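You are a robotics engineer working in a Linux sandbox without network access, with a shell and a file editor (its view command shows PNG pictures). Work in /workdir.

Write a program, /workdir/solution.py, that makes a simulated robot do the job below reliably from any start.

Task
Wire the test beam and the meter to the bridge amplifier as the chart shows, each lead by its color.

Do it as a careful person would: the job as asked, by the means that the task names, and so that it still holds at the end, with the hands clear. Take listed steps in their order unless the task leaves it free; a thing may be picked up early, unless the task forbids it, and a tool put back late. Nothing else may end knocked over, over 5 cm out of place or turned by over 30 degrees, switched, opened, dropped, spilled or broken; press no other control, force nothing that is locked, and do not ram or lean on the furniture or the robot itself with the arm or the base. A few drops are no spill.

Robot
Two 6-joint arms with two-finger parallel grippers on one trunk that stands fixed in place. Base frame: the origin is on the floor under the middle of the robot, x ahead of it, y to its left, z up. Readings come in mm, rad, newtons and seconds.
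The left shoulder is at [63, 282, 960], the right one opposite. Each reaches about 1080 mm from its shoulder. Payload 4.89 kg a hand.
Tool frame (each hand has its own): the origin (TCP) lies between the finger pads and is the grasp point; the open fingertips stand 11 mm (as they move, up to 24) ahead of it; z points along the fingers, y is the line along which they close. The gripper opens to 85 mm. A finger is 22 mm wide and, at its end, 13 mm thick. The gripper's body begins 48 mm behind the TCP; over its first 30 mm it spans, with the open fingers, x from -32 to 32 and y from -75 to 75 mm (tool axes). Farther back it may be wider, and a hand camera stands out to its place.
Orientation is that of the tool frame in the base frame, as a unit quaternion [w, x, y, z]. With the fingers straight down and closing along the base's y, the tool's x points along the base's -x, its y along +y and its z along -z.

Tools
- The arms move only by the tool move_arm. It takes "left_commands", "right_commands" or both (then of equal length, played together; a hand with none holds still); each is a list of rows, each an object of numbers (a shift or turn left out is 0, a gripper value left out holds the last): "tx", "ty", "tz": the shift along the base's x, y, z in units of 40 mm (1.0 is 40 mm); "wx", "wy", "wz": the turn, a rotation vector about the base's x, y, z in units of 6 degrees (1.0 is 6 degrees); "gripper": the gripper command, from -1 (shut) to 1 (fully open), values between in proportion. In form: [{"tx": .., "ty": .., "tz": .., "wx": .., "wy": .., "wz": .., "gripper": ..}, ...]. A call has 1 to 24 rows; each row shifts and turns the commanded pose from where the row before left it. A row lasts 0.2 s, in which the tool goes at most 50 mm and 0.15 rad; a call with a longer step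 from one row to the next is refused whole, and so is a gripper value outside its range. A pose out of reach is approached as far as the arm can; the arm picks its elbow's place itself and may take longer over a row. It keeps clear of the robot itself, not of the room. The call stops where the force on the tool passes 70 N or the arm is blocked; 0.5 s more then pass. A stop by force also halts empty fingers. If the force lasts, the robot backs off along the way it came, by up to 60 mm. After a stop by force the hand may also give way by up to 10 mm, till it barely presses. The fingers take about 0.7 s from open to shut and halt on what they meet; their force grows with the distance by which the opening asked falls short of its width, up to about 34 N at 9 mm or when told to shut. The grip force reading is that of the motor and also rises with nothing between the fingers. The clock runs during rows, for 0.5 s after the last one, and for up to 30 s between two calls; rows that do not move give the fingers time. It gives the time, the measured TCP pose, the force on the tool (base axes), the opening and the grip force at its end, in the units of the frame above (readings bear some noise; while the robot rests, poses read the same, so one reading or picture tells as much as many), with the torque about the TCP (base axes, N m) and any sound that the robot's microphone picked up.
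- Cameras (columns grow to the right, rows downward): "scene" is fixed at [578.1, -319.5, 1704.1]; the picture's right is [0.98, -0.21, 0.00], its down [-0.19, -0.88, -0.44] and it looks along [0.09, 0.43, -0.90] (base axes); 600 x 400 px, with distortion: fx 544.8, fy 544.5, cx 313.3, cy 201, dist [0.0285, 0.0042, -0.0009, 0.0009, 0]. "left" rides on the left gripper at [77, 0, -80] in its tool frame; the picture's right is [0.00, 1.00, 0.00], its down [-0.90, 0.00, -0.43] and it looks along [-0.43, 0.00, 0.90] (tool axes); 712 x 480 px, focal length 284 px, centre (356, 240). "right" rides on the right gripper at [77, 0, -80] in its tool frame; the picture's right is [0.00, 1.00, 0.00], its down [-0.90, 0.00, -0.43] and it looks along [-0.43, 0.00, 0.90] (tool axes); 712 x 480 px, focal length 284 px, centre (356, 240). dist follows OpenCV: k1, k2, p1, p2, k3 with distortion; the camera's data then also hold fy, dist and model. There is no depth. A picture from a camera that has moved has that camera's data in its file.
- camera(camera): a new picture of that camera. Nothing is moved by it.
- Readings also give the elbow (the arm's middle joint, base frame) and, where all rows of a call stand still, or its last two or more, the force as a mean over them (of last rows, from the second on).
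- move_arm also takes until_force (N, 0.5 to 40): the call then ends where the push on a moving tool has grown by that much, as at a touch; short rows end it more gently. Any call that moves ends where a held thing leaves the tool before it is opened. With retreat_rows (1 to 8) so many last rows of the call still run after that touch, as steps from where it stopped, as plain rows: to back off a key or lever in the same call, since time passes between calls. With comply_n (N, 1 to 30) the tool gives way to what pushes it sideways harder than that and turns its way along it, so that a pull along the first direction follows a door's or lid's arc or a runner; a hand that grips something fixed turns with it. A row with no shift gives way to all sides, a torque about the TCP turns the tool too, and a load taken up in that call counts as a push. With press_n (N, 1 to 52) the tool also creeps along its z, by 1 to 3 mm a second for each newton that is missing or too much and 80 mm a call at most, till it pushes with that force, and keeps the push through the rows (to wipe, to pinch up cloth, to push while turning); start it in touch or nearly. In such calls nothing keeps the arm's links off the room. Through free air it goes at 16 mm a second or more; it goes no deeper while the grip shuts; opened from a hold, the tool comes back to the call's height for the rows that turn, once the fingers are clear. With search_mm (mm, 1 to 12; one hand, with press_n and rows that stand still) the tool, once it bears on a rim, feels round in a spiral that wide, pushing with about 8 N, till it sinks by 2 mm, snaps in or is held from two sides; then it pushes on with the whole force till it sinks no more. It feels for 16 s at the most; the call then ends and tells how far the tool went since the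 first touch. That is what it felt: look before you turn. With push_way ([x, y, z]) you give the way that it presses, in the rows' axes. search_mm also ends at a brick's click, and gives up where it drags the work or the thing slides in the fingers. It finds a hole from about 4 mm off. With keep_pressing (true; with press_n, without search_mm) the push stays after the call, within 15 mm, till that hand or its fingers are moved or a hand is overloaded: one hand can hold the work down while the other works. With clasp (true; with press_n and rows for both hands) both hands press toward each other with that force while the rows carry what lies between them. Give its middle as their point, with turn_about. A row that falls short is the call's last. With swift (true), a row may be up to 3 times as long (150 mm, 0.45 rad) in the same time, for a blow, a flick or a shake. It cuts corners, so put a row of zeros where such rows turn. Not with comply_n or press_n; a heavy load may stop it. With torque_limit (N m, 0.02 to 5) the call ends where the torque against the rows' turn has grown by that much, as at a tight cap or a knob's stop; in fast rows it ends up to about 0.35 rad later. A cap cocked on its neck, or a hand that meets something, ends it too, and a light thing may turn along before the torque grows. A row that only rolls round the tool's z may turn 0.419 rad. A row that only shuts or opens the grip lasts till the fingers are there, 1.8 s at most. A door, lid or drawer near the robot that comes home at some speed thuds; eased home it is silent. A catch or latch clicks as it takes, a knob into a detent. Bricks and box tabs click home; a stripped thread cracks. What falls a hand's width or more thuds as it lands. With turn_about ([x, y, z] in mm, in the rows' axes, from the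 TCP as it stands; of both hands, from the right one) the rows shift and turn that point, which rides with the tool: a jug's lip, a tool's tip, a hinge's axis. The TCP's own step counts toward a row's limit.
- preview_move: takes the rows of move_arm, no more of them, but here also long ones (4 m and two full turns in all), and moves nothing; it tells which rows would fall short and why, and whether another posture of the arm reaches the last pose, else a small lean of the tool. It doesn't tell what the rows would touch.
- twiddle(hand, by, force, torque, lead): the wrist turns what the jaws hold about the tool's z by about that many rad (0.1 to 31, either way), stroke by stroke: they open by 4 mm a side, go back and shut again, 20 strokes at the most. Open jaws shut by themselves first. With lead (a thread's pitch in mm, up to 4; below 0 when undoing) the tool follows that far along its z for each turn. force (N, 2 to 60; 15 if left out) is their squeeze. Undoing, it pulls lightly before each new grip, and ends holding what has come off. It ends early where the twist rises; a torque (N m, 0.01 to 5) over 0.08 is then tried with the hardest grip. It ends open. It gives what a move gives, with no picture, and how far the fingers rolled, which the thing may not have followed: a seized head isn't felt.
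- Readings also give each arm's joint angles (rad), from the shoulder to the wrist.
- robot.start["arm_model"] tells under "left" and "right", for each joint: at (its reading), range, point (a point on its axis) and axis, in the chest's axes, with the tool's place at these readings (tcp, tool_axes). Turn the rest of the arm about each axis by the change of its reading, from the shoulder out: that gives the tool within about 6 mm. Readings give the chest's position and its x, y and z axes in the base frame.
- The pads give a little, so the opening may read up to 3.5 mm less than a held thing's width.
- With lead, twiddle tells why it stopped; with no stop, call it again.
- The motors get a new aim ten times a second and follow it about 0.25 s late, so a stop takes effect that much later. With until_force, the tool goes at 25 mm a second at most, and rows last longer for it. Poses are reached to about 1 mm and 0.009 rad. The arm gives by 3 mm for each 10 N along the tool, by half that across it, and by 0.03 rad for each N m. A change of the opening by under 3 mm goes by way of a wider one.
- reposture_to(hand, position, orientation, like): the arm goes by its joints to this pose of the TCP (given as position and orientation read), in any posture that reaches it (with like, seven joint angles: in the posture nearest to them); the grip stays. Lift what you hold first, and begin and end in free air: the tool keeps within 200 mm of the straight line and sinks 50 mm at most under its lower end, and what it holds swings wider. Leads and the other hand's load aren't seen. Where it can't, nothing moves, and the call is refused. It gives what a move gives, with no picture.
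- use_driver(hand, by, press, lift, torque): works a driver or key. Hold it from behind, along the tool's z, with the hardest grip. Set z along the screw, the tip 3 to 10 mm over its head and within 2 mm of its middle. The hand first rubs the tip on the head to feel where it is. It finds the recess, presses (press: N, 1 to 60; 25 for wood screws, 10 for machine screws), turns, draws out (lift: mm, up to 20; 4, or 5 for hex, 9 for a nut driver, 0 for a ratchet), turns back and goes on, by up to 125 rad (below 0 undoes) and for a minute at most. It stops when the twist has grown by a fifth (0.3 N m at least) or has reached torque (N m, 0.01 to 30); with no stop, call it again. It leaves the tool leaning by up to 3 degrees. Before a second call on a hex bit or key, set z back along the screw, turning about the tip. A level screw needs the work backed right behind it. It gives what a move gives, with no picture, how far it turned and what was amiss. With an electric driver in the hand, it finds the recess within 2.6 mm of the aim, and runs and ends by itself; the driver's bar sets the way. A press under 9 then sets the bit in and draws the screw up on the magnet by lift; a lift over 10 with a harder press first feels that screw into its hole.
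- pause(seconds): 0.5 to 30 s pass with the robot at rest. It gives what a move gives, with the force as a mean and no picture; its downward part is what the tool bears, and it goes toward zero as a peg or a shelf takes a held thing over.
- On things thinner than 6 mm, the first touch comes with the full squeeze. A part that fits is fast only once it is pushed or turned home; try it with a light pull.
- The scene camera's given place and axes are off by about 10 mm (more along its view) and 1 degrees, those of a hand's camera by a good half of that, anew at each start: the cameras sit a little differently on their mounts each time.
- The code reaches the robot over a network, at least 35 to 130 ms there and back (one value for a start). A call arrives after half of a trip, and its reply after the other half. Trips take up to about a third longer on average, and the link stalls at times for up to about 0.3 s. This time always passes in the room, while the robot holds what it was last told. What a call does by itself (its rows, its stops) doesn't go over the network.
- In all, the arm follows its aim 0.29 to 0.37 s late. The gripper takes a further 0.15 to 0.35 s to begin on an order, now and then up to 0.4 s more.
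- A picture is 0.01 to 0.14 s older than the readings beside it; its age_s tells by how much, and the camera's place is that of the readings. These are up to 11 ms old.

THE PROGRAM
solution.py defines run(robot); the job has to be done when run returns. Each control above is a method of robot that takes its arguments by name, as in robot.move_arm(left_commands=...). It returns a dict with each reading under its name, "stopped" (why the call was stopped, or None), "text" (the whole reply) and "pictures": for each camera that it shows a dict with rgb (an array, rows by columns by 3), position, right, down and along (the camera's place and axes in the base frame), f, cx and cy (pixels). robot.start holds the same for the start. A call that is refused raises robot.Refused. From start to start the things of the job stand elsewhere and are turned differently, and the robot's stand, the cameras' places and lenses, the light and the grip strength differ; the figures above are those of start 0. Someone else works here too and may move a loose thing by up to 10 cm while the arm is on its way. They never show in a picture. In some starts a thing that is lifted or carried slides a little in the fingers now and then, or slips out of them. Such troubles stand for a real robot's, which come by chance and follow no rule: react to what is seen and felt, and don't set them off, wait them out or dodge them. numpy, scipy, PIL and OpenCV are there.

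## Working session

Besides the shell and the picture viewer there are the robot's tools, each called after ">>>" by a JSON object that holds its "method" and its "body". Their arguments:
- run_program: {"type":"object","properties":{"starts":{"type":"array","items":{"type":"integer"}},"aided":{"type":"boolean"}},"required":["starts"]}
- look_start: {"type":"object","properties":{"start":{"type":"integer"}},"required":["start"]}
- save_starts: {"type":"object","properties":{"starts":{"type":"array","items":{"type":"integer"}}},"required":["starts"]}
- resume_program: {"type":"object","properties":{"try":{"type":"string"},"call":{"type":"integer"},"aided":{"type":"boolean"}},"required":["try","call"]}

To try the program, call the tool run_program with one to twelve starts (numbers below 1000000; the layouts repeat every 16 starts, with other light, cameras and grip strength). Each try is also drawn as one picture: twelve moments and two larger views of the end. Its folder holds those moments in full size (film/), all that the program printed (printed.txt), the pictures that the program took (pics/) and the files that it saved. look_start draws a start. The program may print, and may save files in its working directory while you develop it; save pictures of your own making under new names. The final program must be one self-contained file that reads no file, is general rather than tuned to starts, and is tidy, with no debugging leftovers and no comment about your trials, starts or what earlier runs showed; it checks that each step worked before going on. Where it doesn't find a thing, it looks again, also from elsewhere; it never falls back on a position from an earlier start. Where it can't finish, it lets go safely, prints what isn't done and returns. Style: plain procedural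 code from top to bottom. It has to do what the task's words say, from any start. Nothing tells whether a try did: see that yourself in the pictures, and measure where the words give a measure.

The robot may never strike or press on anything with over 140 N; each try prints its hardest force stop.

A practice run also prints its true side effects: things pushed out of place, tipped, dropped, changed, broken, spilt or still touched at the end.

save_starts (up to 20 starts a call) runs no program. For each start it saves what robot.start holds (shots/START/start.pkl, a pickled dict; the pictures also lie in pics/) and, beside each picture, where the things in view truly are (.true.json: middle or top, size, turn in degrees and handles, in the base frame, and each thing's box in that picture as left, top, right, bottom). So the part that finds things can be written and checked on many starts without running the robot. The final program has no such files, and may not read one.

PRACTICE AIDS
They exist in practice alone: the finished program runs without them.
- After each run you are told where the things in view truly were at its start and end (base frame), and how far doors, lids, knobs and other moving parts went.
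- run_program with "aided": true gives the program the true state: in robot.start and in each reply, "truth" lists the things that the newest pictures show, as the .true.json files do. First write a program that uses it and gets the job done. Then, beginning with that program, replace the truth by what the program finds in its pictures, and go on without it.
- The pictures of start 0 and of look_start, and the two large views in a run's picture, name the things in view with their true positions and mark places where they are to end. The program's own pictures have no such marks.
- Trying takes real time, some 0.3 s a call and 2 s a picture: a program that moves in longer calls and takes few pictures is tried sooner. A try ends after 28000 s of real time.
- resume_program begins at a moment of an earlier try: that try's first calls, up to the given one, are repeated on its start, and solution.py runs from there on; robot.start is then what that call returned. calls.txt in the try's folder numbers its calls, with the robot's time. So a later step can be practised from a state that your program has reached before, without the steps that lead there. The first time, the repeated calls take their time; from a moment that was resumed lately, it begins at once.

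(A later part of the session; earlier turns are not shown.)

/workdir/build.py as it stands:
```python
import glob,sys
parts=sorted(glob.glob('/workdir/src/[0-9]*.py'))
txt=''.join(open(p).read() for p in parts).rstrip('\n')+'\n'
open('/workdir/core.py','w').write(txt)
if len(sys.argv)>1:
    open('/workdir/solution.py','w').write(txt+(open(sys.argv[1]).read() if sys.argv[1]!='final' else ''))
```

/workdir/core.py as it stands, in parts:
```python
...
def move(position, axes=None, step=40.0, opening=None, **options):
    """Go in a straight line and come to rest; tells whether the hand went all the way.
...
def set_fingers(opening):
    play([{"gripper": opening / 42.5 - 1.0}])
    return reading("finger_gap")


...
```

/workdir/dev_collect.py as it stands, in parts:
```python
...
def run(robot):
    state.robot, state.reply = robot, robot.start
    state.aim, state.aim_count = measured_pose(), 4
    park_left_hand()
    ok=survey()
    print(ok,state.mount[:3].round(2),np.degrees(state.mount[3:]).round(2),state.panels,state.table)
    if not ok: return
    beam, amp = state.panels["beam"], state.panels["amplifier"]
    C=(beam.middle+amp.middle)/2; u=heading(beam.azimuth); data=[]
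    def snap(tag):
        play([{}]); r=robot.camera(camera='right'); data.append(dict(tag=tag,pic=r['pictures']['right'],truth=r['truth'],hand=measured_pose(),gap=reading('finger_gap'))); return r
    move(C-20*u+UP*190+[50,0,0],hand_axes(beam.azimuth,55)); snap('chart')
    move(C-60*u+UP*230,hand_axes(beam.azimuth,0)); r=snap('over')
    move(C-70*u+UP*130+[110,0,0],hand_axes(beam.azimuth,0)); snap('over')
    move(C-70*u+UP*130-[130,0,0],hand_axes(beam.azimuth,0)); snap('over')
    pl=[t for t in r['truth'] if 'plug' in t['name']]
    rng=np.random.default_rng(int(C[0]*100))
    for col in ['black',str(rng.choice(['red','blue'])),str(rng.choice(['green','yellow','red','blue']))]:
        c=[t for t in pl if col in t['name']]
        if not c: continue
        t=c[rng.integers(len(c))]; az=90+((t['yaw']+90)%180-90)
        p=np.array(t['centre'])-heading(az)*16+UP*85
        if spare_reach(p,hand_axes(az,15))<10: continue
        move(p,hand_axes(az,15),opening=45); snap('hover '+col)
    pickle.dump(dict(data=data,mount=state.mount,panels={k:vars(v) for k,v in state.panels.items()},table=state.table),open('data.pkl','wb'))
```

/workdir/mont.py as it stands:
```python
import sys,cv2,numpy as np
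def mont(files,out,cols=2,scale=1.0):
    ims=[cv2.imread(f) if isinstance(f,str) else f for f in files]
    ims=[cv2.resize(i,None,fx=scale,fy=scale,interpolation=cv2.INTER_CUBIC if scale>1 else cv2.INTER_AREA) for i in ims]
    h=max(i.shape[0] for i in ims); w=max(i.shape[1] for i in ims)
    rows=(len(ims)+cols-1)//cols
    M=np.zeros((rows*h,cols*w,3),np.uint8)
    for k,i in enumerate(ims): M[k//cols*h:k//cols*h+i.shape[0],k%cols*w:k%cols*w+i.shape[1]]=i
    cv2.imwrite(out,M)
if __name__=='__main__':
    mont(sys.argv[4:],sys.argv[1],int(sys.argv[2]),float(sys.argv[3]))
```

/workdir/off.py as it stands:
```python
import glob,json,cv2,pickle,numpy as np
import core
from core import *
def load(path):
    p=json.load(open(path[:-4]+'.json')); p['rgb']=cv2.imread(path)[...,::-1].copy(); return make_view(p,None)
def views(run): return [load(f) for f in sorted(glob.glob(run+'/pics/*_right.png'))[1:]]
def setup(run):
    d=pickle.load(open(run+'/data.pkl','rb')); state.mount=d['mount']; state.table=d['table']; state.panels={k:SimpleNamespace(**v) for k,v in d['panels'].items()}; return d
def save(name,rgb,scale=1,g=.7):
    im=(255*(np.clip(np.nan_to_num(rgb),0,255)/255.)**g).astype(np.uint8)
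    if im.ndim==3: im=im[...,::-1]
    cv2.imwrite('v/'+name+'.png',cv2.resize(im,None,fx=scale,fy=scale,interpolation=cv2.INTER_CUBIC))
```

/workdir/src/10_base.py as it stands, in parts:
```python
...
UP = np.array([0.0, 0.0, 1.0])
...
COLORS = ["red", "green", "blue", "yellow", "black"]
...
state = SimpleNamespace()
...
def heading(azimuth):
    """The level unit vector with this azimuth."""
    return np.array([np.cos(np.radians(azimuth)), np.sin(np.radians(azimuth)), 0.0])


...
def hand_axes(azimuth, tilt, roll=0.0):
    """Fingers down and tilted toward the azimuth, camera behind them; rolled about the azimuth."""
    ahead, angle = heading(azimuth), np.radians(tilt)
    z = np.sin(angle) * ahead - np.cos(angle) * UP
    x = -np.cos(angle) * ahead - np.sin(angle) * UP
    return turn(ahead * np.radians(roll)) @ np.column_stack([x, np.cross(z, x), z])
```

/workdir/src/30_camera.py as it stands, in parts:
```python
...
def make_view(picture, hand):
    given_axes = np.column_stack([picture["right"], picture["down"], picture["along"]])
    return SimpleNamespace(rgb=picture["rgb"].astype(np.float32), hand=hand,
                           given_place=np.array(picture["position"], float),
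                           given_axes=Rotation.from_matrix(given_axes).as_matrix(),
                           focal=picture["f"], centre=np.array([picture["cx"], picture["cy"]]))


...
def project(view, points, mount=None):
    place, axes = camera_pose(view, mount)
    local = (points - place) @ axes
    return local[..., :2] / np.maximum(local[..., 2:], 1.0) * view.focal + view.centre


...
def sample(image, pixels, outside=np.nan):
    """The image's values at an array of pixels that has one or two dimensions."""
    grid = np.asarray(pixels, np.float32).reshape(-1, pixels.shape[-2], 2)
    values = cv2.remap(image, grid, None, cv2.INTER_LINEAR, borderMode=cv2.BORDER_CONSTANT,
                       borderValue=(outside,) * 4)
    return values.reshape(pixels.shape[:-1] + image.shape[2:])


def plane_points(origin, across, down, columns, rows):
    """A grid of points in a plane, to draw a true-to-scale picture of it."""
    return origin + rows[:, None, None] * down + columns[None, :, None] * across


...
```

View /workdir/v/a.png

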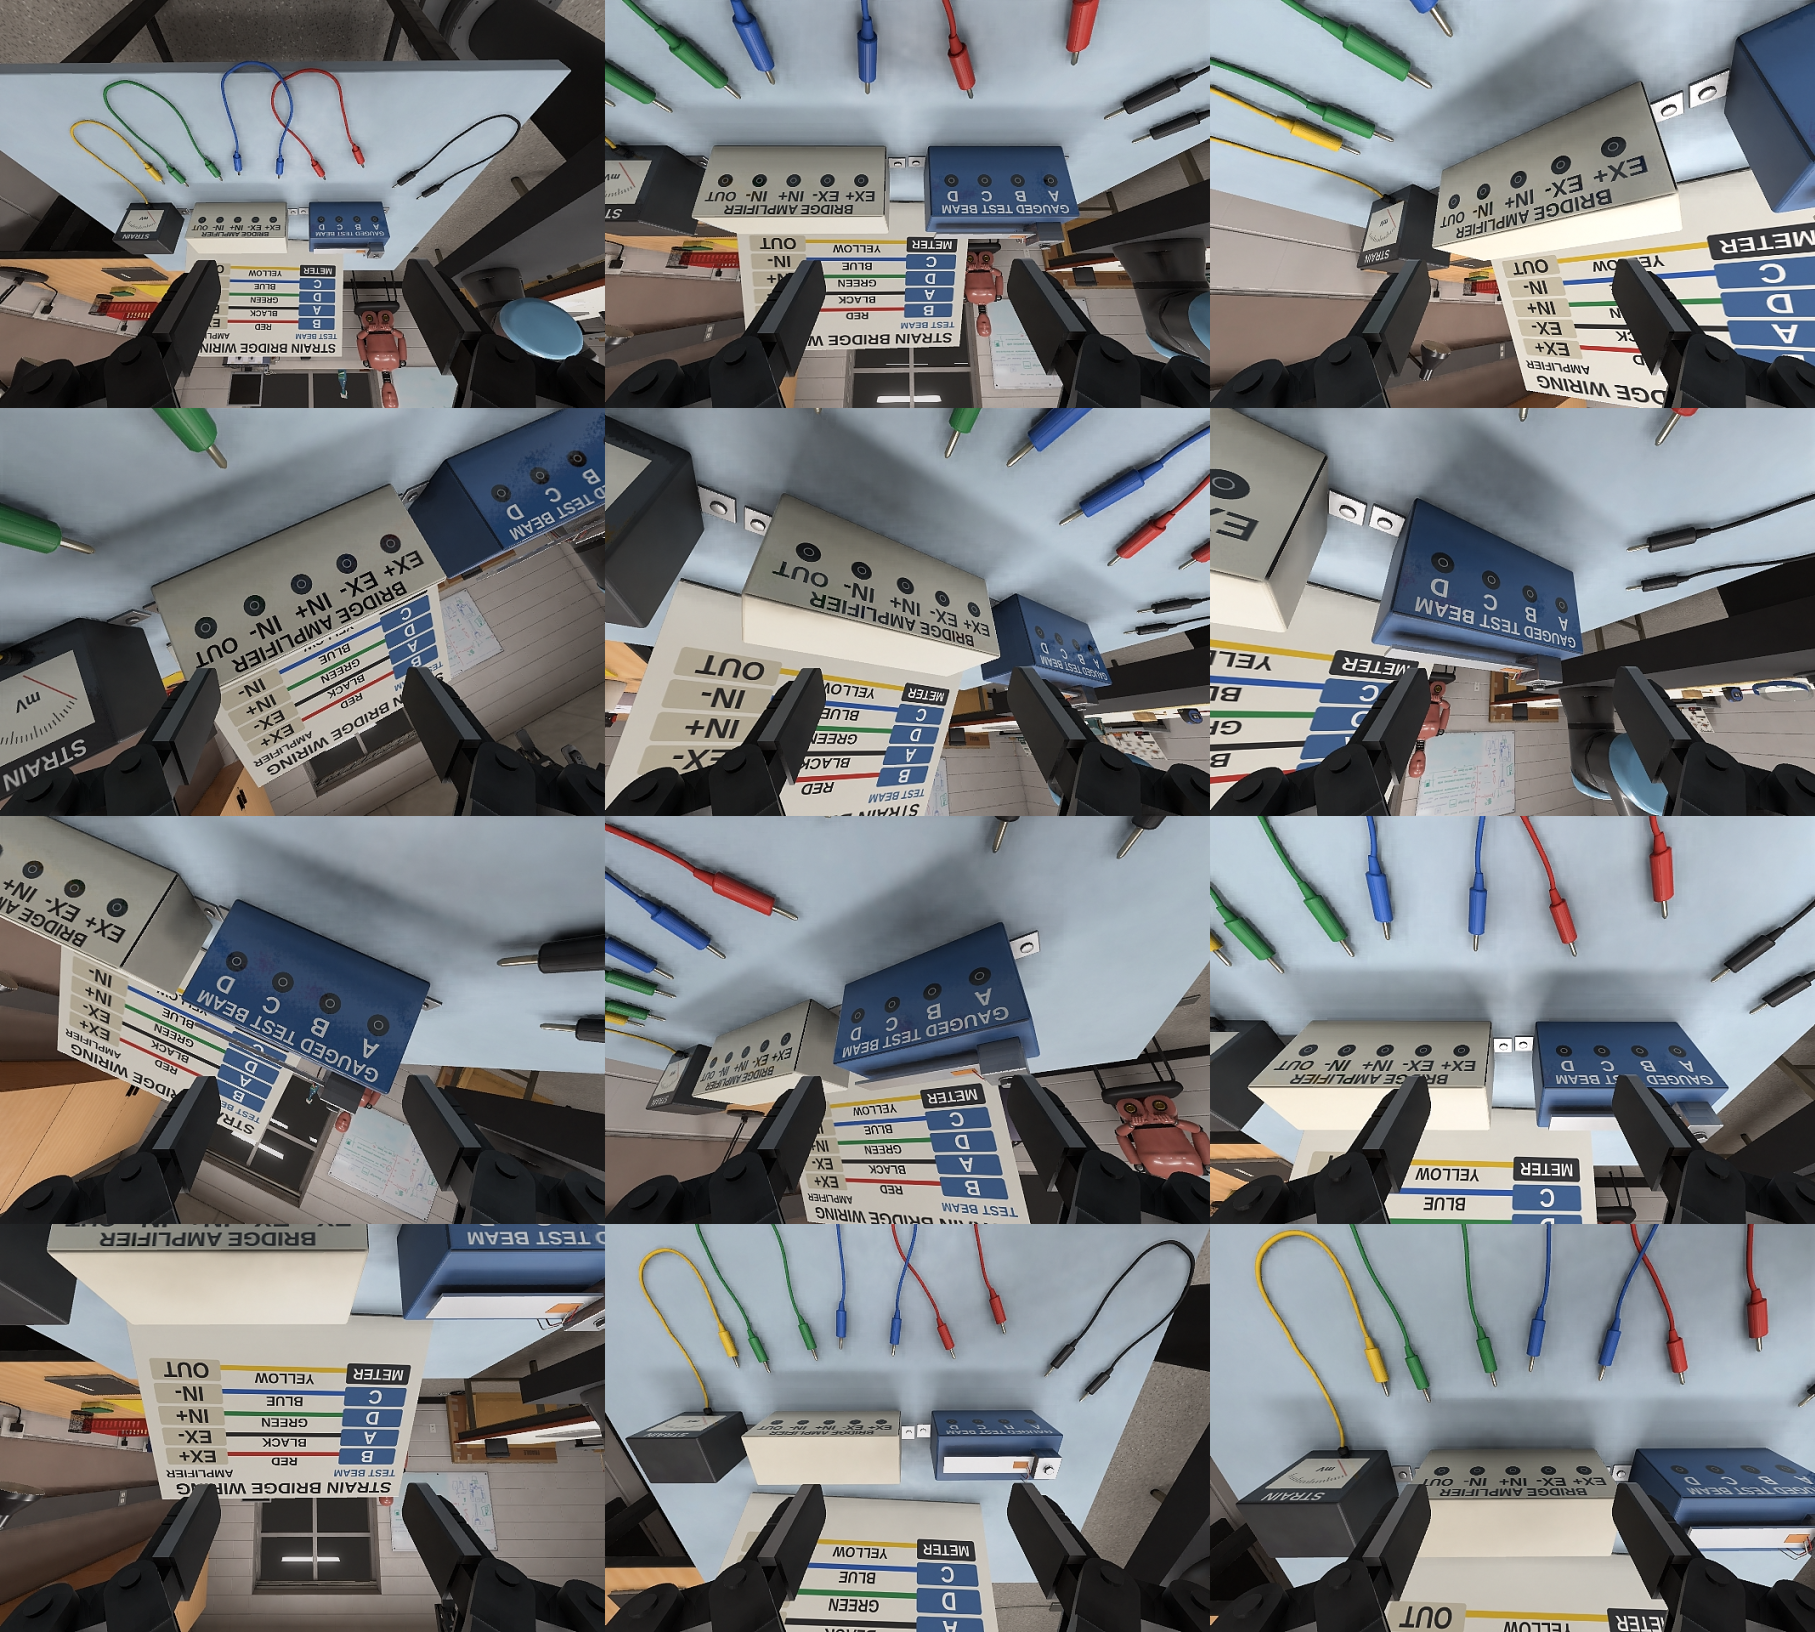

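```bash
cd /workdir; python3 - <<'EOF'
t=open('dev_collect.py').read()
t=t.replace("    pl=[t for t in r['truth']","    move(C-130*u+UP*100,hand_axes(beam.azimuth,0),opening=0); set_fingers(0); snap('shut')\n    pl=[t for t in r['truth']")
t=t.replace("move(C-20*u+UP*190+[50,0,0],hand_axes(beam.azimuth,55))","move(C-50*u+UP*200+[50,0,0],hand_axes(beam.azimuth,55))")
t=t.replace("print(ok,state.mount[:3].round(2),np.degrees(state.mount[3:]).round(2),state.panels,state.table)","print(ok,state.mount[:3].round(2),np.degrees(state.mount[3:]).round(2),[(p.middle.round(1),round(float(p.azimuth),1)) for p in state.panels.values()])")
open('dev_collect.py','w').write(t)
EOF
python3 build.py dev_collect.py
```

```text
(no output)
```

>>> {"method": "run_program", "body": {"starts": [18,19,20,21,22,23,24,25,26,27,28,30], "aided": true}}

```text
start 18: the program ran to its end; ended at 69 s after 54 calls; force stops 0; side effects: none; picture: runs/008_start18/film.png
truly, at the start (base frame, mm): red lead middle [453.0, -209.0, 743.0]; red plug middle [420.0, -97.0, 746.0], turned -2.0 degrees; red plug middle [492.0, -100.0, 746.0], turned -2.0 degrees; black lead middle [278.0, -194.0, 743.0]; black plug middle [293.0, -79.0, 746.0], turned -25.0 degrees; black plug middle [358.0, -109.0, 746.0], turned -25.0 degrees; green lead middle [740.0, -174.0, 743.0]; green plug middle [678.0, -76.0, 746.0], turned 15.0 degrees; green plug middle [747.0, -58.0, 746.0], turned 15.0 degrees; blue lead middle [582.0, -186.0, 743.0]; blue plug middle [543.0, -76.0, 746.0], turned 2.0 degrees; blue plug middle [614.0, -74.0, 746.0], turned 2.0 degrees; yellow lead middle [848.0, -126.0, 743.0]; yellow plug middle [810.0, -82.0, 746.0], turned -2.0 degrees; wiring chart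 middle [576.0, 274.0, 873.0], turned -8.0 degrees
truly, at the end (base frame, mm): red lead middle [453.0, -209.0, 743.0]; red plug middle [420.0, -97.0, 746.0], turned -2.0 degrees; red plug middle [492.0, -100.0, 746.0], turned -2.0 degrees; black lead middle [278.0, -194.0, 743.0]; black plug middle [293.0, -79.0, 746.0], turned -25.0 degrees; black plug middle [358.0, -109.0, 746.0], turned -25.0 degrees; green lead middle [740.0, -174.0, 743.0]; green plug middle [678.0, -76.0, 746.0], turned 15.0 degrees; green plug middle [747.0, -58.0, 746.0], turned 15.0 degrees; blue lead middle [582.0, -186.0, 743.0]; blue plug middle [543.0, -76.0, 746.0], turned 2.0 degrees; blue plug middle [614.0, -74.0, 746.0], turned 2.0 degrees; yellow lead middle [848.0, -126.0, 743.0]; yellow plug middle [810.0, -82.0, 746.0], turned -2.0 degrees; wiring chart middle [576.0, 274.0, 873.0], turned -8.0 degrees
49 sockets sighted, median miss 0.28 px
True [-3.37 -4.35  3.02] [ 0.14 -0.07  0.56] [(array([436. ,   4.9, 783.9]), 90.0), (array([659.1,   4.9, 784. ]), 89.9)]

start 19: the program ran to its end; ended at 67 s after 54 calls; force stops 0; side effects: none; picture: runs/008_start19/film.png
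truly, at the start (base frame, mm): red lead middle [466.0, -216.0, 743.0]; red plug middle [440.0, -102.0, 746.0], turned -5.0 degrees; red plug middle [511.0, -109.0, 746.0], turned -5.0 degrees; black lead middle [314.0, -247.0, 743.0]; black plug middle [305.0, -131.0, 746.0], turned -14.0 degrees; black plug middle [375.0, -148.0, 746.0], turned -14.0 degrees; green lead middle [711.0, -199.0, 743.0]; green plug middle [681.0, -87.0, 746.0], turned -3.0 degrees; green plug middle [753.0, -90.0, 746.0], turned -3.0 degrees; blue lead middle [600.0, -262.0, 742.0]; blue plug middle [580.0, -148.0, 746.0], turned -8.0 degrees; blue plug middle [651.0, -158.0, 746.0], turned -8.0 degrees; yellow lead middle [840.0, -161.0, 743.0]; yellow plug middle [821.0, -89.0, 746.0], turned -4.0 degrees; wiring chart middle [573.0, 206.0, 873.0], turned -6.0 degrees
truly, at the end (base frame, mm): red lead middle [466.0, -216.0, 743.0]; red plug middle [440.0, -102.0, 746.0], turned -5.0 degrees; red plug middle [511.0, -109.0, 746.0], turned -5.0 degrees; black lead middle [314.0, -247.0, 743.0]; black plug middle [305.0, -131.0, 746.0], turned -14.0 degrees; black plug middle [375.0, -148.0, 746.0], turned -14.0 degrees; green lead middle [711.0, -199.0, 743.0]; green plug middle [681.0, -87.0, 746.0], turned -3.0 degrees; green plug middle [753.0, -90.0, 746.0], turned -3.0 degrees; blue lead middle [600.0, -262.0, 742.0]; blue plug middle [580.0, -148.0, 746.0], turned -8.0 degrees; blue plug middle [651.0, -158.0, 746.0], turned -8.0 degrees; yellow lead middle [840.0, -161.0, 743.0]; yellow plug middle [821.0, -89.0, 746.0], turned -4.0 degrees; wiring chart middle [573.0, 206.0, 873.0], turned -6.0 degrees
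50 sockets sighted, median miss 0.18 px
True [-3.1  -3.01 -4.42] [-0.27  0.22 -0.62] [(array([435.5, -46. , 783.2]), 90.0), (array([658.6, -46.1, 783.2]), 90.0)]

start 20: the program ran to its end; ended at 61 s after 54 calls; force stops 0; side effects: none; picture: runs/008_start20/film.png
truly, at the start (base frame, mm): red lead middle [601.0, -261.0, 744.0]; red plug middle [573.0, -148.0, 746.0], turned -3.0 degrees; red plug middle [644.0, -153.0, 746.0], turned -4.0 degrees; black lead middle [540.0, -262.0, 742.0]; black plug middle [462.0, -176.0, 746.0], turned 24.0 degrees; black plug middle [527.0, -147.0, 746.0], turned 24.0 degrees; green lead middle [850.0, -210.0, 743.0]; green plug middle [807.0, -102.0, 746.0], turned 4.0 degrees; green plug middle [878.0, -97.0, 746.0], turned 4.0 degrees; blue lead middle [695.0, -233.0, 743.0]; blue plug middle [684.0, -117.0, 746.0], turned -13.0 degrees; blue plug middle [754.0, -133.0, 746.0], turned -13.0 degrees; yellow lead middle [981.0, -166.0, 743.0]; yellow plug middle [947.0, -103.0, 746.0], turned -8.0 degrees; wiring chart middle [728.0, 241.0, 873.0], turned -3.0 degrees
truly, at the end (base frame, mm): red lead middle [601.0, -261.0, 744.0]; red plug middle [573.0, -148.0, 746.0], turned -3.0 degrees; red plug middle [644.0, -153.0, 746.0], turned -4.0 degrees; black lead middle [540.0, -262.0, 742.0]; black plug middle [462.0, -176.0, 746.0], turned 24.0 degrees; black plug middle [527.0, -147.0, 746.0], turned 24.0 degrees; green lead middle [850.0, -210.0, 743.0]; green plug middle [807.0, -102.0, 746.0], turned 4.0 degrees; green plug middle [878.0, -97.0, 746.0], turned 4.0 degrees; blue lead middle [695.0, -233.0, 743.0]; blue plug middle [684.0, -117.0, 746.0], turned -13.0 degrees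; blue plug middle [754.0, -133.0, 746.0], turned -13.0 degrees; yellow lead middle [981.0, -166.0, 743.0]; yellow plug middle [947.0, -103.0, 746.0], turned -8.0 degrees; wiring chart middle [728.0, 241.0, 873.0], turned -3.0 degrees
50 sockets sighted, median miss 0.19 px
True [-1.52  2.37 -5.65] [ 0.44  0.47 -0.22] [(array([584.6, -45.8, 784. ]), 90.0), (array([807.8, -45.8, 784.2]), 89.9)]

start 21: the program ran to its end; ended at 67 s after 54 calls; force stops 0; side effects: none; picture: runs/008_start21/film.png
truly, at the start (base frame, mm): red lead middle [538.0, -101.0, 743.0]; red plug middle [531.0, 15.0, 746.0], turned -14.0 degrees; red plug middle [600.0, -3.0, 746.0], turned -14.0 degrees; black lead middle [379.0, -94.0, 743.0]; black plug middle [388.0, 21.0, 746.0], turned -23.0 degrees; black plug middle [454.0, -6.0, 746.0], turned -23.0 degrees; green lead middle [834.0, -77.0, 743.0]; green plug middle [765.0, 17.0, 746.0], turned 19.0 degrees; green plug middle [833.0, 39.0, 746.0], turned 19.0 degrees; blue lead middle [698.0, -62.0, 743.0]; blue plug middle [644.0, 41.0, 746.0], turned 10.0 degrees; blue plug middle [715.0, 53.0, 746.0], turned 10.0 degrees; yellow lead middle [930.0, -19.0, 743.0]; yellow plug middle [882.0, 39.0, 746.0], turned 0.0 degrees; wiring chart middle [660.0, 355.0, 873.0], turned 6.0 degrees
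truly, at the end (base frame, mm): red lead middle [538.0, -101.0, 743.0]; red plug middle [531.0, 15.0, 746.0], turned -14.0 degrees; red plug middle [600.0, -3.0, 746.0], turned -14.0 degrees; black lead middle [379.0, -94.0, 743.0]; black plug middle [388.0, 21.0, 746.0], turned -23.0 degrees; black plug middle [454.0, -6.0, 746.0], turned -23.0 degrees; green lead middle [834.0, -77.0, 743.0]; green plug middle [765.0, 17.0, 746.0], turned 19.0 degrees; green plug middle [833.0, 39.0, 746.0], turned 19.0 degrees; blue lead middle [698.0, -62.0, 743.0]; blue plug middle [644.0, 41.0, 746.0], turned 10.0 degrees; blue plug middle [715.0, 53.0, 746.0], turned 10.0 degrees; yellow lead middle [930.0, -19.0, 743.0]; yellow plug middle [882.0, 39.0, 746.0], turned 0.0 degrees; wiring chart middle [660.0, 355.0, 873.0], turned 6.0 degrees
50 sockets sighted, median miss 0.14 px
True [-2.58  1.44 14.45] [-0.37  0.47 -0.82] [(array([534.3, 104.3, 783.5]), 90.0), (array([757.3, 104.4, 783.7]), 90.0)]

start 22: the program ran to its end; ended at 64 s after 54 calls; force stops 0; side effects: none; picture: runs/008_start22/film.png
truly, at the start (base frame, mm): red lead middle [579.0, -250.0, 742.0]; red plug middle [521.0, -149.0, 746.0], turned 12.0 degrees; red plug middle [590.0, -135.0, 746.0], turned 13.0 degrees; black lead middle [345.0, -192.0, 743.0]; black plug middle [340.0, -76.0, 746.0], turned -16.0 degrees; black plug middle [409.0, -95.0, 746.0], turned -15.0 degrees; green lead middle [766.0, -180.0, 743.0]; green plug middle [676.0, -106.0, 746.0], turned 33.0 degrees; green plug middle [736.0, -68.0, 746.0], turned 33.0 degrees; blue lead middle [587.0, -181.0, 743.0]; blue plug middle [526.0, -82.0, 746.0], turned 13.0 degrees; blue plug middle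 [596.0, -65.0, 746.0], turned 13.0 degrees; yellow lead middle [865.0, -105.0, 743.0]; yellow plug middle [819.0, -42.0, 746.0], turned 2.0 degrees; wiring chart middle [561.0, 237.0, 873.0], turned -12.0 degrees
truly, at the end (base frame, mm): red lead middle [579.0, -250.0, 742.0]; red plug middle [521.0, -149.0, 746.0], turned 12.0 degrees; red plug middle [590.0, -135.0, 746.0], turned 13.0 degrees; black lead middle [345.0, -192.0, 743.0]; black plug middle [340.0, -76.0, 746.0], turned -16.0 degrees; black plug middle [409.0, -95.0, 746.0], turned -15.0 degrees; green lead middle [766.0, -180.0, 743.0]; green plug middle [676.0, -106.0, 746.0], turned 33.0 degrees; green plug middle [736.0, -68.0, 746.0], turned 33.0 degrees; blue lead middle [587.0, -181.0, 743.0]; blue plug middle [526.0, -82.0, 746.0], turned 13.0 degrees; blue plug middle [596.0, -65.0, 746.0], turned 13.0 degrees; yellow lead middle [865.0, -105.0, 743.0]; yellow plug middle [819.0, -42.0, 746.0], turned 2.0 degrees; wiring chart middle [561.0, 237.0, 873.0], turned -12.0 degrees
50 sockets sighted, median miss 0.18 px
True [ 3.93  4.45 -3.59] [ 0.01  0.18 -0.37] [(array([435.6,   4.8, 783.8]), 90.1), (array([658.7,   4.8, 783.8]), 90.0)]

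start 23: the program ran to its end; ended at 68 s after 54 calls; force stops 0; side effects: none; picture: runs/008_start23/film.png
truly, at the start (base frame, mm): red lead middle [596.0, -324.0, 739.0]; red plug middle [558.0, -215.0, 746.0], turned 2.0 degrees; red plug middle [629.0, -213.0, 747.0], turned 1.0 degrees; black lead middle [494.0, -309.0, 741.0]; black plug middle [438.0, -207.0, 746.0], turned 11.0 degrees; black plug middle [506.0, -193.0, 746.0], turned 11.0 degrees; green lead middle [761.0, -252.0, 743.0]; green plug middle [710.0, -148.0, 746.0], turned 8.0 degrees; green plug middle [781.0, -138.0, 746.0], turned 8.0 degrees; blue lead middle [629.0, -234.0, 743.0]; blue plug middle [597.0, -124.0, 746.0], turned -19.0 degrees; blue plug middle [665.0, -147.0, 746.0], turned -19.0 degrees; yellow lead middle [911.0, -174.0, 743.0]; yellow plug middle [879.0, -130.0, 746.0], turned 1.0 degrees; wiring chart middle [645.0, 268.0, 873.0], turned 0.0 degrees
truly, at the end (base frame, mm): red lead middle [596.0, -324.0, 739.0]; red plug middle [558.0, -215.0, 746.0], turned 2.0 degrees; red plug middle [629.0, -213.0, 747.0], turned 1.0 degrees; black lead middle [494.0, -309.0, 741.0]; black plug middle [438.0, -207.0, 746.0], turned 11.0 degrees; black plug middle [506.0, -193.0, 746.0], turned 11.0 degrees; green lead middle [761.0, -252.0, 743.0]; green plug middle [710.0, -148.0, 746.0], turned 8.0 degrees; green plug middle [781.0, -138.0, 746.0], turned 8.0 degrees; blue lead middle [629.0, -234.0, 743.0]; blue plug middle [597.0, -124.0, 746.0], turned -19.0 degrees; blue plug middle [665.0, -147.0, 746.0], turned -19.0 degrees; yellow lead middle [911.0, -174.0, 743.0]; yellow plug middle [879.0, -130.0, 746.0], turned 1.0 degrees
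50 sockets sighted, median miss 0.21 px
True [-1.42 -2.67 -6.04] [ 0.04 -0.15 -0.17] [(array([485.8, -44.9, 784.1]), 89.9), (array([708.7, -44.6, 783.9]), 90.0)]

start 24: the program ran to its end; ended at 63 s after 54 calls; force stops 0; side effects: none; picture: runs/008_start24/film.png
truly, at the start (base frame, mm): red lead middle [617.0, -176.0, 743.0]; red plug middle [548.0, -83.0, 746.0], turned 18.0 degrees; red plug middle [616.0, -60.0, 746.0], turned 18.0 degrees; black lead middle [426.0, -225.0, 742.0]; black plug middle [419.0, -109.0, 746.0], turned -14.0 degrees; black plug middle [488.0, -127.0, 746.0], turned -14.0 degrees; green lead middle [825.0, -171.0, 743.0]; green plug middle [789.0, -60.0, 746.0], turned 0.0 degrees; green plug middle [861.0, -61.0, 746.0], turned 0.0 degrees; blue lead middle [729.0, -225.0, 742.0]; blue plug middle [680.0, -119.0, 746.0], turned 7.0 degrees; blue plug middle [750.0, -110.0, 746.0], turned 7.0 degrees; yellow lead middle [943.0, -127.0, 743.0]; yellow plug middle [896.0, -85.0, 746.0], turned -1.0 degrees; wiring chart middle [802.0, 259.0, 873.0], turned 10.0 degrees
truly, at the end (base frame, mm): red lead middle [617.0, -176.0, 743.0]; red plug middle [548.0, -83.0, 746.0], turned 18.0 degrees; red plug middle [616.0, -60.0, 746.0], turned 18.0 degrees; black lead middle [426.0, -225.0, 742.0]; black plug middle [419.0, -109.0, 746.0], turned -14.0 degrees; black plug middle [488.0, -127.0, 746.0], turned -14.0 degrees; green lead middle [825.0, -171.0, 743.0]; green plug middle [789.0, -60.0, 746.0], turned 0.0 degrees; green plug middle [861.0, -61.0, 746.0], turned 0.0 degrees; blue lead middle [729.0, -225.0, 742.0]; blue plug middle [680.0, -119.0, 746.0], turned 7.0 degrees; blue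 plug middle [750.0, -110.0, 746.0], turned 7.0 degrees; yellow lead middle [943.0, -127.0, 743.0]; yellow plug middle [896.0, -85.0, 746.0], turned -1.0 degrees; wiring chart middle [802.0, 259.0, 873.0], turned 10.0 degrees
50 sockets sighted, median miss 0.18 px
True [-2.25  4.68  4.13] [0.32 0.08 0.15] [(array([535. ,   5.6, 783.6]), 90.0), (array([758.1,   5.6, 783.7]), 90.0)]

start 25: the program ran to its end; ended at 67 s after 54 calls; force stops 0; side effects: none; picture: runs/008_start25/film.png
truly, at the start (base frame, mm): red lead middle [558.0, -93.0, 743.0]; red plug middle [589.0, 15.0, 746.0], turned -37.0 degrees; red plug middle [649.0, -17.0, 746.0], turned -31.0 degrees; black lead middle [464.0, -60.0, 743.0]; black plug middle [424.0, 48.0, 746.0], turned 4.0 degrees; black plug middle [494.0, 53.0, 746.0], turned 3.0 degrees; green lead middle [799.0, -76.0, 743.0]; green plug middle [826.0, 37.0, 746.0], turned -33.0 degrees; green plug middle [896.0, -6.0, 746.0], turned -36.0 degrees; blue lead middle [731.0, -137.0, 742.0]; blue plug middle [673.0, -25.0, 746.0], turned 11.0 degrees; blue plug middle [839.0, -56.0, 746.0], turned -56.0 degrees; yellow lead middle [987.0, -25.0, 743.0]; yellow plug middle [939.0, 24.0, 746.0], turned 1.0 degrees; wiring chart middle [767.0, 377.0, 873.0], turned -2.0 degrees
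truly, at the end (base frame, mm): red lead middle [558.0, -93.0, 743.0]; red plug middle [589.0, 15.0, 746.0], turned -37.0 degrees; red plug middle [649.0, -17.0, 746.0], turned -31.0 degrees; black lead middle [464.0, -60.0, 743.0]; black plug middle [424.0, 48.0, 746.0], turned 4.0 degrees; black plug middle [494.0, 53.0, 746.0], turned 3.0 degrees; green lead middle [799.0, -76.0, 743.0]; green plug middle [826.0, 37.0, 746.0], turned -33.0 degrees; green plug middle [896.0, -6.0, 746.0], turned -36.0 degrees; blue lead middle [731.0, -137.0, 742.0]; blue plug middle [673.0, -25.0, 746.0], turned 11.0 degrees; blue plug middle [839.0, -56.0, 746.0], turned -56.0 degrees; yellow lead middle [987.0, -25.0, 743.0]; yellow plug middle [939.0, 24.0, 746.0], turned 1.0 degrees; wiring chart middle [767.0, 377.0, 873.0], turned -2.0 degrees
50 sockets sighted, median miss 0.18 px
True [ 0.32  0.52 -7.58] [ 0.15 -0.29  0.44] [(array([584.4, 104.4, 783.7]), 89.9), (array([807.5, 104.5, 783.6]), 89.9)]

start 26: the program ran to its end; ended at 62 s after 51 calls; force stops 0; side effects: none; picture: runs/008_start26/film.png
truly, at the start (base frame, mm): red lead middle [716.0, -263.0, 741.0]; red plug middle [655.0, -164.0, 746.0], turned 14.0 degrees; red plug middle [725.0, -147.0, 747.0], turned 14.0 degrees; black lead middle [547.0, -268.0, 740.0]; black plug middle [470.0, -181.0, 746.0], turned 23.0 degrees; black plug middle [535.0, -153.0, 746.0], turned 24.0 degrees; green lead middle [882.0, -178.0, 743.0]; green plug middle [833.0, -73.0, 746.0], turned 7.0 degrees; green plug middle [904.0, -64.0, 746.0], turned 7.0 degrees; blue lead middle [720.0, -156.0, 743.0]; blue plug middle [679.0, -47.0, 746.0], turned 2.0 degrees; blue plug middle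 [751.0, -44.0, 746.0], turned 2.0 degrees; yellow lead middle [996.0, -123.0, 743.0]; yellow plug middle [969.0, -71.0, 746.0], turned -6.0 degrees; wiring chart middle [752.0, 263.0, 873.0], turned -12.0 degrees
truly, at the end (base frame, mm): red lead middle [716.0, -263.0, 741.0]; red plug middle [655.0, -164.0, 746.0], turned 14.0 degrees; red plug middle [725.0, -147.0, 747.0], turned 14.0 degrees; black lead middle [547.0, -268.0, 740.0]; black plug middle [470.0, -181.0, 746.0], turned 23.0 degrees; black plug middle [535.0, -153.0, 746.0], turned 24.0 degrees; green lead middle [882.0, -178.0, 743.0]; green plug middle [833.0, -73.0, 746.0], turned 7.0 degrees; green plug middle [904.0, -64.0, 746.0], turned 7.0 degrees; blue lead middle [720.0, -156.0, 743.0]; blue plug middle [679.0, -47.0, 746.0], turned 2.0 degrees; blue plug middle [751.0, -44.0, 746.0], turned 2.0 degrees; yellow lead middle [996.0, -123.0, 743.0]; yellow plug middle [969.0, -71.0, 746.0], turned -6.0 degrees; wiring chart middle [752.0, 263.0, 873.0], turned -12.0 degrees
51 sockets sighted, median miss 0.16 px
True [1.71 2.94 8.18] [-0.55  0.56  0.19] [(array([584.5,   4.1, 784. ]), 90.1), (array([807.7,   4.1, 784.1]), 90.0)]

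start 27: the program ran to its end; ended at 62 s after 54 calls; force stops 0; side effects: none; picture: runs/008_start27/film.png
truly, at the start (base frame, mm): red lead middle [590.0, -72.0, 743.0]; red plug middle [568.0, 43.0, 746.0], turned -3.0 degrees; red plug middle [638.0, 31.0, 746.0], turned -11.0 degrees; black lead middle [478.0, -68.0, 743.0]; black plug middle [458.0, 45.0, 746.0], turned -4.0 degrees; black plug middle [528.0, 39.0, 746.0], turned -10.0 degrees; green lead middle [736.0, -97.0, 743.0]; green plug middle [736.0, 19.0, 746.0], turned -18.0 degrees; green plug middle [804.0, -3.0, 746.0], turned -18.0 degrees; blue lead middle [640.0, -62.0, 743.0]; blue plug middle [604.0, 49.0, 746.0], turned 0.0 degrees; blue plug middle [676.0, 49.0, 746.0], turned 0.0 degrees; yellow lead middle [887.0, -28.0, 743.0]; yellow plug middle [842.0, 16.0, 746.0], turned -4.0 degrees; wiring chart middle [621.0, 335.0, 873.0], turned -1.0 degrees
truly, at the end (base frame, mm): red lead middle [590.0, -72.0, 743.0]; red plug middle [568.0, 43.0, 746.0], turned -3.0 degrees; red plug middle [638.0, 31.0, 746.0], turned -11.0 degrees; black lead middle [478.0, -68.0, 743.0]; black plug middle [458.0, 45.0, 746.0], turned -4.0 degrees; black plug middle [528.0, 39.0, 746.0], turned -10.0 degrees; green lead middle [736.0, -97.0, 743.0]; green plug middle [736.0, 19.0, 746.0], turned -18.0 degrees; green plug middle [804.0, -3.0, 746.0], turned -18.0 degrees; blue lead middle [640.0, -62.0, 743.0]; blue plug middle [604.0, 49.0, 746.0], turned 0.0 degrees; blue plug middle [676.0, 49.0, 746.0], turned 0.0 degrees; yellow lead middle [887.0, -28.0, 743.0]; yellow plug middle [842.0, 16.0, 746.0], turned -4.0 degrees; wiring chart middle [621.0,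 335.0, 873.0], turned -1.0 degrees
49 sockets sighted, median miss 0.20 px
True [-3.12  4.13 -9.66] [-0.22  0.08  0.42] [(array([483.7, 105.2, 783.6]), 90.1), (array([706.7, 105.3, 783.7]), 89.9)]

start 28: the program ran to its end; ended at 65 s after 54 calls; force stops 0; side effects: none; picture: runs/008_start28/film.png
truly, at the start (base frame, mm): red lead middle [612.0, -285.0, 742.0]; red plug middle [547.0, -188.0, 746.0], turned 16.0 degrees; red plug middle [615.0, -169.0, 746.0], turned 16.0 degrees; black lead middle [385.0, -174.0, 743.0]; black plug middle [416.0, -62.0, 746.0], turned -33.0 degrees; black plug middle [476.0, -101.0, 746.0], turned -33.0 degrees; green lead middle [730.0, -240.0, 747.0]; green plug middle [695.0, -117.0, 746.0], turned -6.0 degrees; green plug middle [825.0, -155.0, 747.0], turned 158.0 degrees; blue lead middle [782.0, -234.0, 743.0]; blue plug middle [733.0, -132.0, 746.0], turned 3.0 degrees; blue plug middle [800.0, -117.0, 747.0], turned 10.0 degrees; yellow lead middle [922.0, -178.0, 743.0]; yellow plug middle [863.0, -135.0, 746.0], turned 0.0 degrees; wiring chart middle [667.0, 171.0, 873.0], turned -4.0 degrees
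truly, at the end (base frame, mm): red lead middle [612.0, -285.0, 742.0]; red plug middle [547.0, -188.0, 746.0], turned 16.0 degrees; red plug middle [615.0, -169.0, 746.0], turned 16.0 degrees; black lead middle [385.0, -174.0, 743.0]; black plug middle [416.0, -62.0, 746.0], turned -33.0 degrees; black plug middle [476.0, -101.0, 746.0], turned -33.0 degrees; green lead middle [730.0, -240.0, 747.0]; green plug middle [695.0, -117.0, 746.0], turned -6.0 degrees; green plug middle [825.0, -155.0, 747.0], turned 158.0 degrees; blue lead middle [782.0, -234.0, 743.0]; blue plug middle [733.0, -132.0, 746.0], turned 3.0 degrees; blue plug middle [800.0, -117.0, 747.0], turned 10.0 degrees; yellow lead middle [922.0, -178.0, 743.0]; yellow plug middle [863.0, -135.0, 746.0], turned 0.0 degrees; wiring chart middle [667.0, 171.0, 873.0], turned -4.0 degrees
51 sockets sighted, median miss 0.18 px
True [-5.64 -1.84 -7.75] [ 0.23  0.44 -0.59] [(array([535.7, -45.5, 783.7]), 90.1), (array([758.7, -45.3, 783.9]), 90.0)]

start 30: the program ran to its end; ended at 62 s after 54 calls; force stops 0; side effects: none; picture: runs/008_start30/film.png
truly, at the start (base frame, mm): red lead middle [707.0, -234.0, 738.0]; red plug middle [677.0, -122.0, 746.0], turned -3.0 degrees; red plug middle [748.0, -126.0, 746.0], turned -3.0 degrees; black lead middle [571.0, -196.0, 742.0]; black plug middle [555.0, -81.0, 746.0], turned -9.0 degrees; black plug middle [626.0, -93.0, 747.0], turned -10.0 degrees; green lead middle [863.0, -117.0, 743.0]; green plug middle [824.0, -7.0, 746.0], turned 2.0 degrees; green plug middle [895.0, -5.0, 746.0], turned 2.0 degrees; blue lead middle [658.0, -109.0, 743.0]; blue plug middle [688.0, 4.0, 746.0], turned -33.0 degrees; blue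 plug middle [748.0, -35.0, 746.0], turned -33.0 degrees; yellow lead middle [979.0, -63.0, 743.0]; yellow plug middle [940.0, 7.0, 746.0], turned -1.0 degrees; wiring chart middle [816.0, 292.0, 873.0], turned 8.0 degrees
truly, at the end (base frame, mm): red lead middle [707.0, -234.0, 738.0]; red plug middle [677.0, -122.0, 746.0], turned -3.0 degrees; red plug middle [748.0, -126.0, 746.0], turned -3.0 degrees; black lead middle [571.0, -196.0, 742.0]; black plug middle [555.0, -81.0, 746.0], turned -9.0 degrees; black plug middle [626.0, -93.0, 747.0], turned -10.0 degrees; green lead middle [863.0, -117.0, 743.0]; green plug middle [824.0, -7.0, 746.0], turned 2.0 degrees; green plug middle [895.0, -5.0, 746.0], turned 2.0 degrees; blue lead middle [658.0, -109.0, 743.0]; blue plug middle [688.0, 4.0, 746.0], turned -33.0 degrees; blue plug middle [748.0, -35.0, 746.0], turned -33.0 degrees; yellow lead middle [979.0, -63.0, 743.0]; yellow plug middle [940.0, 7.0, 746.0], turned -1.0 degrees; wiring chart middle [816.0, 292.0, 873.0], turned 8.0 degrees
50 sockets sighted, median miss 0.13 px
True [-0.8  -1.17  9.63] [ 0.14  0.13 -0.92] [(array([584.3,  54.4, 784. ]), 90.0), (array([807.4,  54.4, 783.9]), 90.0)]
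```

```bash
cd /workdir; tail -n 2 runs/008*/printed.txt | grep -v '^$' | paste - - - 
```

```text
==> runs/008_start18/printed.txt <==	49 sockets sighted, median miss 0.28 px	True [-3.37 -4.35  3.02] [ 0.14 -0.07  0.56] [(array([436. ,   4.9, 783.9]), 90.0), (array([659.1,   4.9, 784. ]), 89.9)]
==> runs/008_start19/printed.txt <==	50 sockets sighted, median miss 0.18 px	True [-3.1  -3.01 -4.42] [-0.27  0.22 -0.62] [(array([435.5, -46. , 783.2]), 90.0), (array([658.6, -46.1, 783.2]), 90.0)]
==> runs/008_start20/printed.txt <==	50 sockets sighted, median miss 0.19 px	True [-1.52  2.37 -5.65] [ 0.44  0.47 -0.22] [(array([584.6, -45.8, 784. ]), 90.0), (array([807.8, -45.8, 784.2]), 89.9)]
==> runs/008_start21/printed.txt <==	50 sockets sighted, median miss 0.14 px	True [-2.58  1.44 14.45] [-0.37  0.47 -0.82] [(array([534.3, 104.3, 783.5]), 90.0), (array([757.3, 104.4, 783.7]), 90.0)]
==> runs/008_start22/printed.txt <==	50 sockets sighted, median miss 0.18 px	True [ 3.93  4.45 -3.59] [ 0.01  0.18 -0.37] [(array([435.6,   4.8, 783.8]), 90.1), (array([658.7,   4.8, 783.8]), 90.0)]
==> runs/008_start23/printed.txt <==	50 sockets sighted, median miss 0.21 px	True [-1.42 -2.67 -6.04] [ 0.04 -0.15 -0.17] [(array([485.8, -44.9, 784.1]), 89.9), (array([708.7, -44.6, 783.9]), 90.0)]
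==> runs/008_start24/printed.txt <==	50 sockets sighted, median miss 0.18 px	True [-2.25  4.68  4.13] [0.32 0.08 0.15] [(array([535. ,   5.6, 783.6]), 90.0), (array([758.1,   5.6, 783.7]), 90.0)]
==> runs/008_start25/printed.txt <==	50 sockets sighted, median miss 0.18 px	True [ 0.32  0.52 -7.58] [ 0.15 -0.29  0.44] [(array([584.4, 104.4, 783.7]), 89.9), (array([807.5, 104.5, 783.6]), 89.9)]
==> runs/008_start26/printed.txt <==	51 sockets sighted, median miss 0.16 px	True [1.71 2.94 8.18] [-0.55  0.56  0.19] [(array([584.5,   4.1, 784. ]), 90.1), (array([807.7,   4.1, 784.1]), 90.0)]
==> runs/008_start27/printed.txt <==	49 sockets sighted, median miss 0.20 px	True [-3.12  4.13 -9.66] [-0.22  0.08  0.42] [(array([483.7, 105.2, 783.6]), 90.1), (array([706.7, 105.3, 783.7]), 89.9)]
==> runs/008_start28/printed.txt <==	51 sockets sighted, median miss 0.18 px	True [-5.64 -1.84 -7.75] [ 0.23  0.44 -0.59] [(array([535.7, -45.5, 783.7]), 90.1), (array([758.7, -45.3, 783.9]), 90.0)]
==> runs/008_start30/printed.txt <==	50 sockets sighted, median miss 0.13 px	True [-0.8  -1.17  9.63] [ 0.14  0.13 -0.92] [(array([584.3,  54.4, 784. ]), 90.0), (array([807.4,  54.4, 783.9]), 90.0)]
```

```bash
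cd /workdir; cat > t3.py <<'EOF'
from off import *
from mont import mont
np.set_printoptions(suppress=True,linewidth=200,precision=2)
ims=[];ch=[]
for run in sorted(glob.glob('runs/00[78]_*')):
    d=setup(run)
    x=[x for x in d['data'] if x['tag']=='over'][0]; v=make_view(x['pic'],None)
    ims.append(x['pic']['rgb'][::-1,::-1,::-1][130:])
    ch.append([x for x in d['data'] if x['tag']=='chart'][0]['pic']['rgb'][::-1,::-1,::-1][100:])
    P=state.panels['amplifier'].middle
    g=plane_points(np.array([P[0]-100,P[1],740]),np.array([1.,0,0]),np.array([0,-1.,0]),np.arange(-250,250,4.),np.arange(20,220,4.))
    tab=np.nanmedian(sample(v.rgb,project(v,g)).reshape(-1,3),0)
    o=f'{run[-2:]} {tab.round()}'
    for c in COLORS:
        s=[]
        for t in x['truth']:
            if t['name']==c+' plug':
                u=heading(90+((t['yaw']+90)%180-90)); s.append(sample(v.rgb,project(v,plane_points(np.array(t['centre'])-8*u,u,np.cross(u,UP),np.arange(-10,11.),np.arange(-3,4.)))).reshape(-1,3))
        o+=f' {c[:3]} {np.nanmedian(np.vstack(s),0)/tab}'
    print(o)
mont(ims[:12],'v/a.png',3,.85); mont(ch[:12],'v/b.png',3,.8)
EOF
python3 t3.py
```

```text
16 [157. 168. 178.] red [1.05 0.36 0.32] gre [0.47 0.81 0.49] blu [0.38 0.55 0.91] yel [1.42 1.11 0.42] bla [0.41 0.38 0.36]
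17 [144. 155. 164.] red [1.11 0.39 0.34] gre [0.48 0.82 0.5 ] blu [0.42 0.58 0.97] yel [1.48 1.11 0.36] bla [0.37 0.34 0.32]
18 [147. 163. 172.] red [1.01 0.34 0.3 ] gre [0.45 0.77 0.46] blu [0.35 0.49 0.82] yel [1.43 1.08 0.36] bla [0.38 0.35 0.33]
19 [133. 143. 156.] red [1.01 0.31 0.26] gre [0.37 0.71 0.4 ] blu [0.4  0.57 0.96] yel [1.49 1.1  0.34] bla [0.27 0.24 0.23]
20 [193. 206. 219.] red [1.03 0.36 0.31] gre [0.43 0.78 0.46] blu [0.4  0.56 0.91] yel [1.32 1.13 0.43] bla [0.35 0.32 0.31]
21 [178. 188. 198.] red [1.05 0.37 0.33] gre [0.5  0.83 0.51] blu [0.41 0.58 0.96] yel [1.43 1.14 0.39] bla [0.44 0.4  0.38]
22 [129. 133. 136.] red [1.16 0.38 0.33] gre [0.43 0.74 0.43] blu [0.37 0.52 0.85] yel [1.41 1.05 0.34] bla [0.36 0.32 0.3 ]
23 [159. 163. 169.] red [1.37 0.52 0.46] gre [0.46 0.81 0.48] blu [0.39 0.53 0.88] yel [1.42 1.07 0.36] bla [0.46 0.43 0.41]
24 [139. 159. 180.] red [1.01 0.34 0.31] gre [0.44 0.81 0.47] blu [0.44 0.6  0.96] yel [1.51 1.14 0.38] bla [0.34 0.31 0.29]
25 [155. 174. 190.] red [1.04 0.38 0.34] gre [0.45 0.8  0.48] blu [0.41 0.57 0.91] yel [1.49 1.12 0.38] bla [0.3  0.28 0.27]
26 [135. 150. 158.] red [1.3  0.45 0.4 ] gre [0.45 0.81 0.47] blu [0.35 0.51 0.87] yel [1.53 1.14 0.37] bla [0.36 0.33 0.31]
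27 [182. 190. 194.] red [1.16 0.4  0.35] gre [0.44 0.8  0.46] blu [0.43 0.6  0.97] yel [1.38 1.11 0.42] bla [0.3  0.27 0.25]
28 [149. 155. 162.] red [1.17 0.42 0.37] gre [0.43 0.78 0.46] blu [0.41 0.58 0.97] yel [1.49 1.13 0.36] bla [0.29 0.26 0.25]
30 [151. 157. 161.] red [1.24 0.46 0.4 ] gre [0.43 0.78 0.45] blu [0.4  0.55 0.92] yel [1.43 1.08 0.34] bla [0.35 0.32 0.3 ]
```

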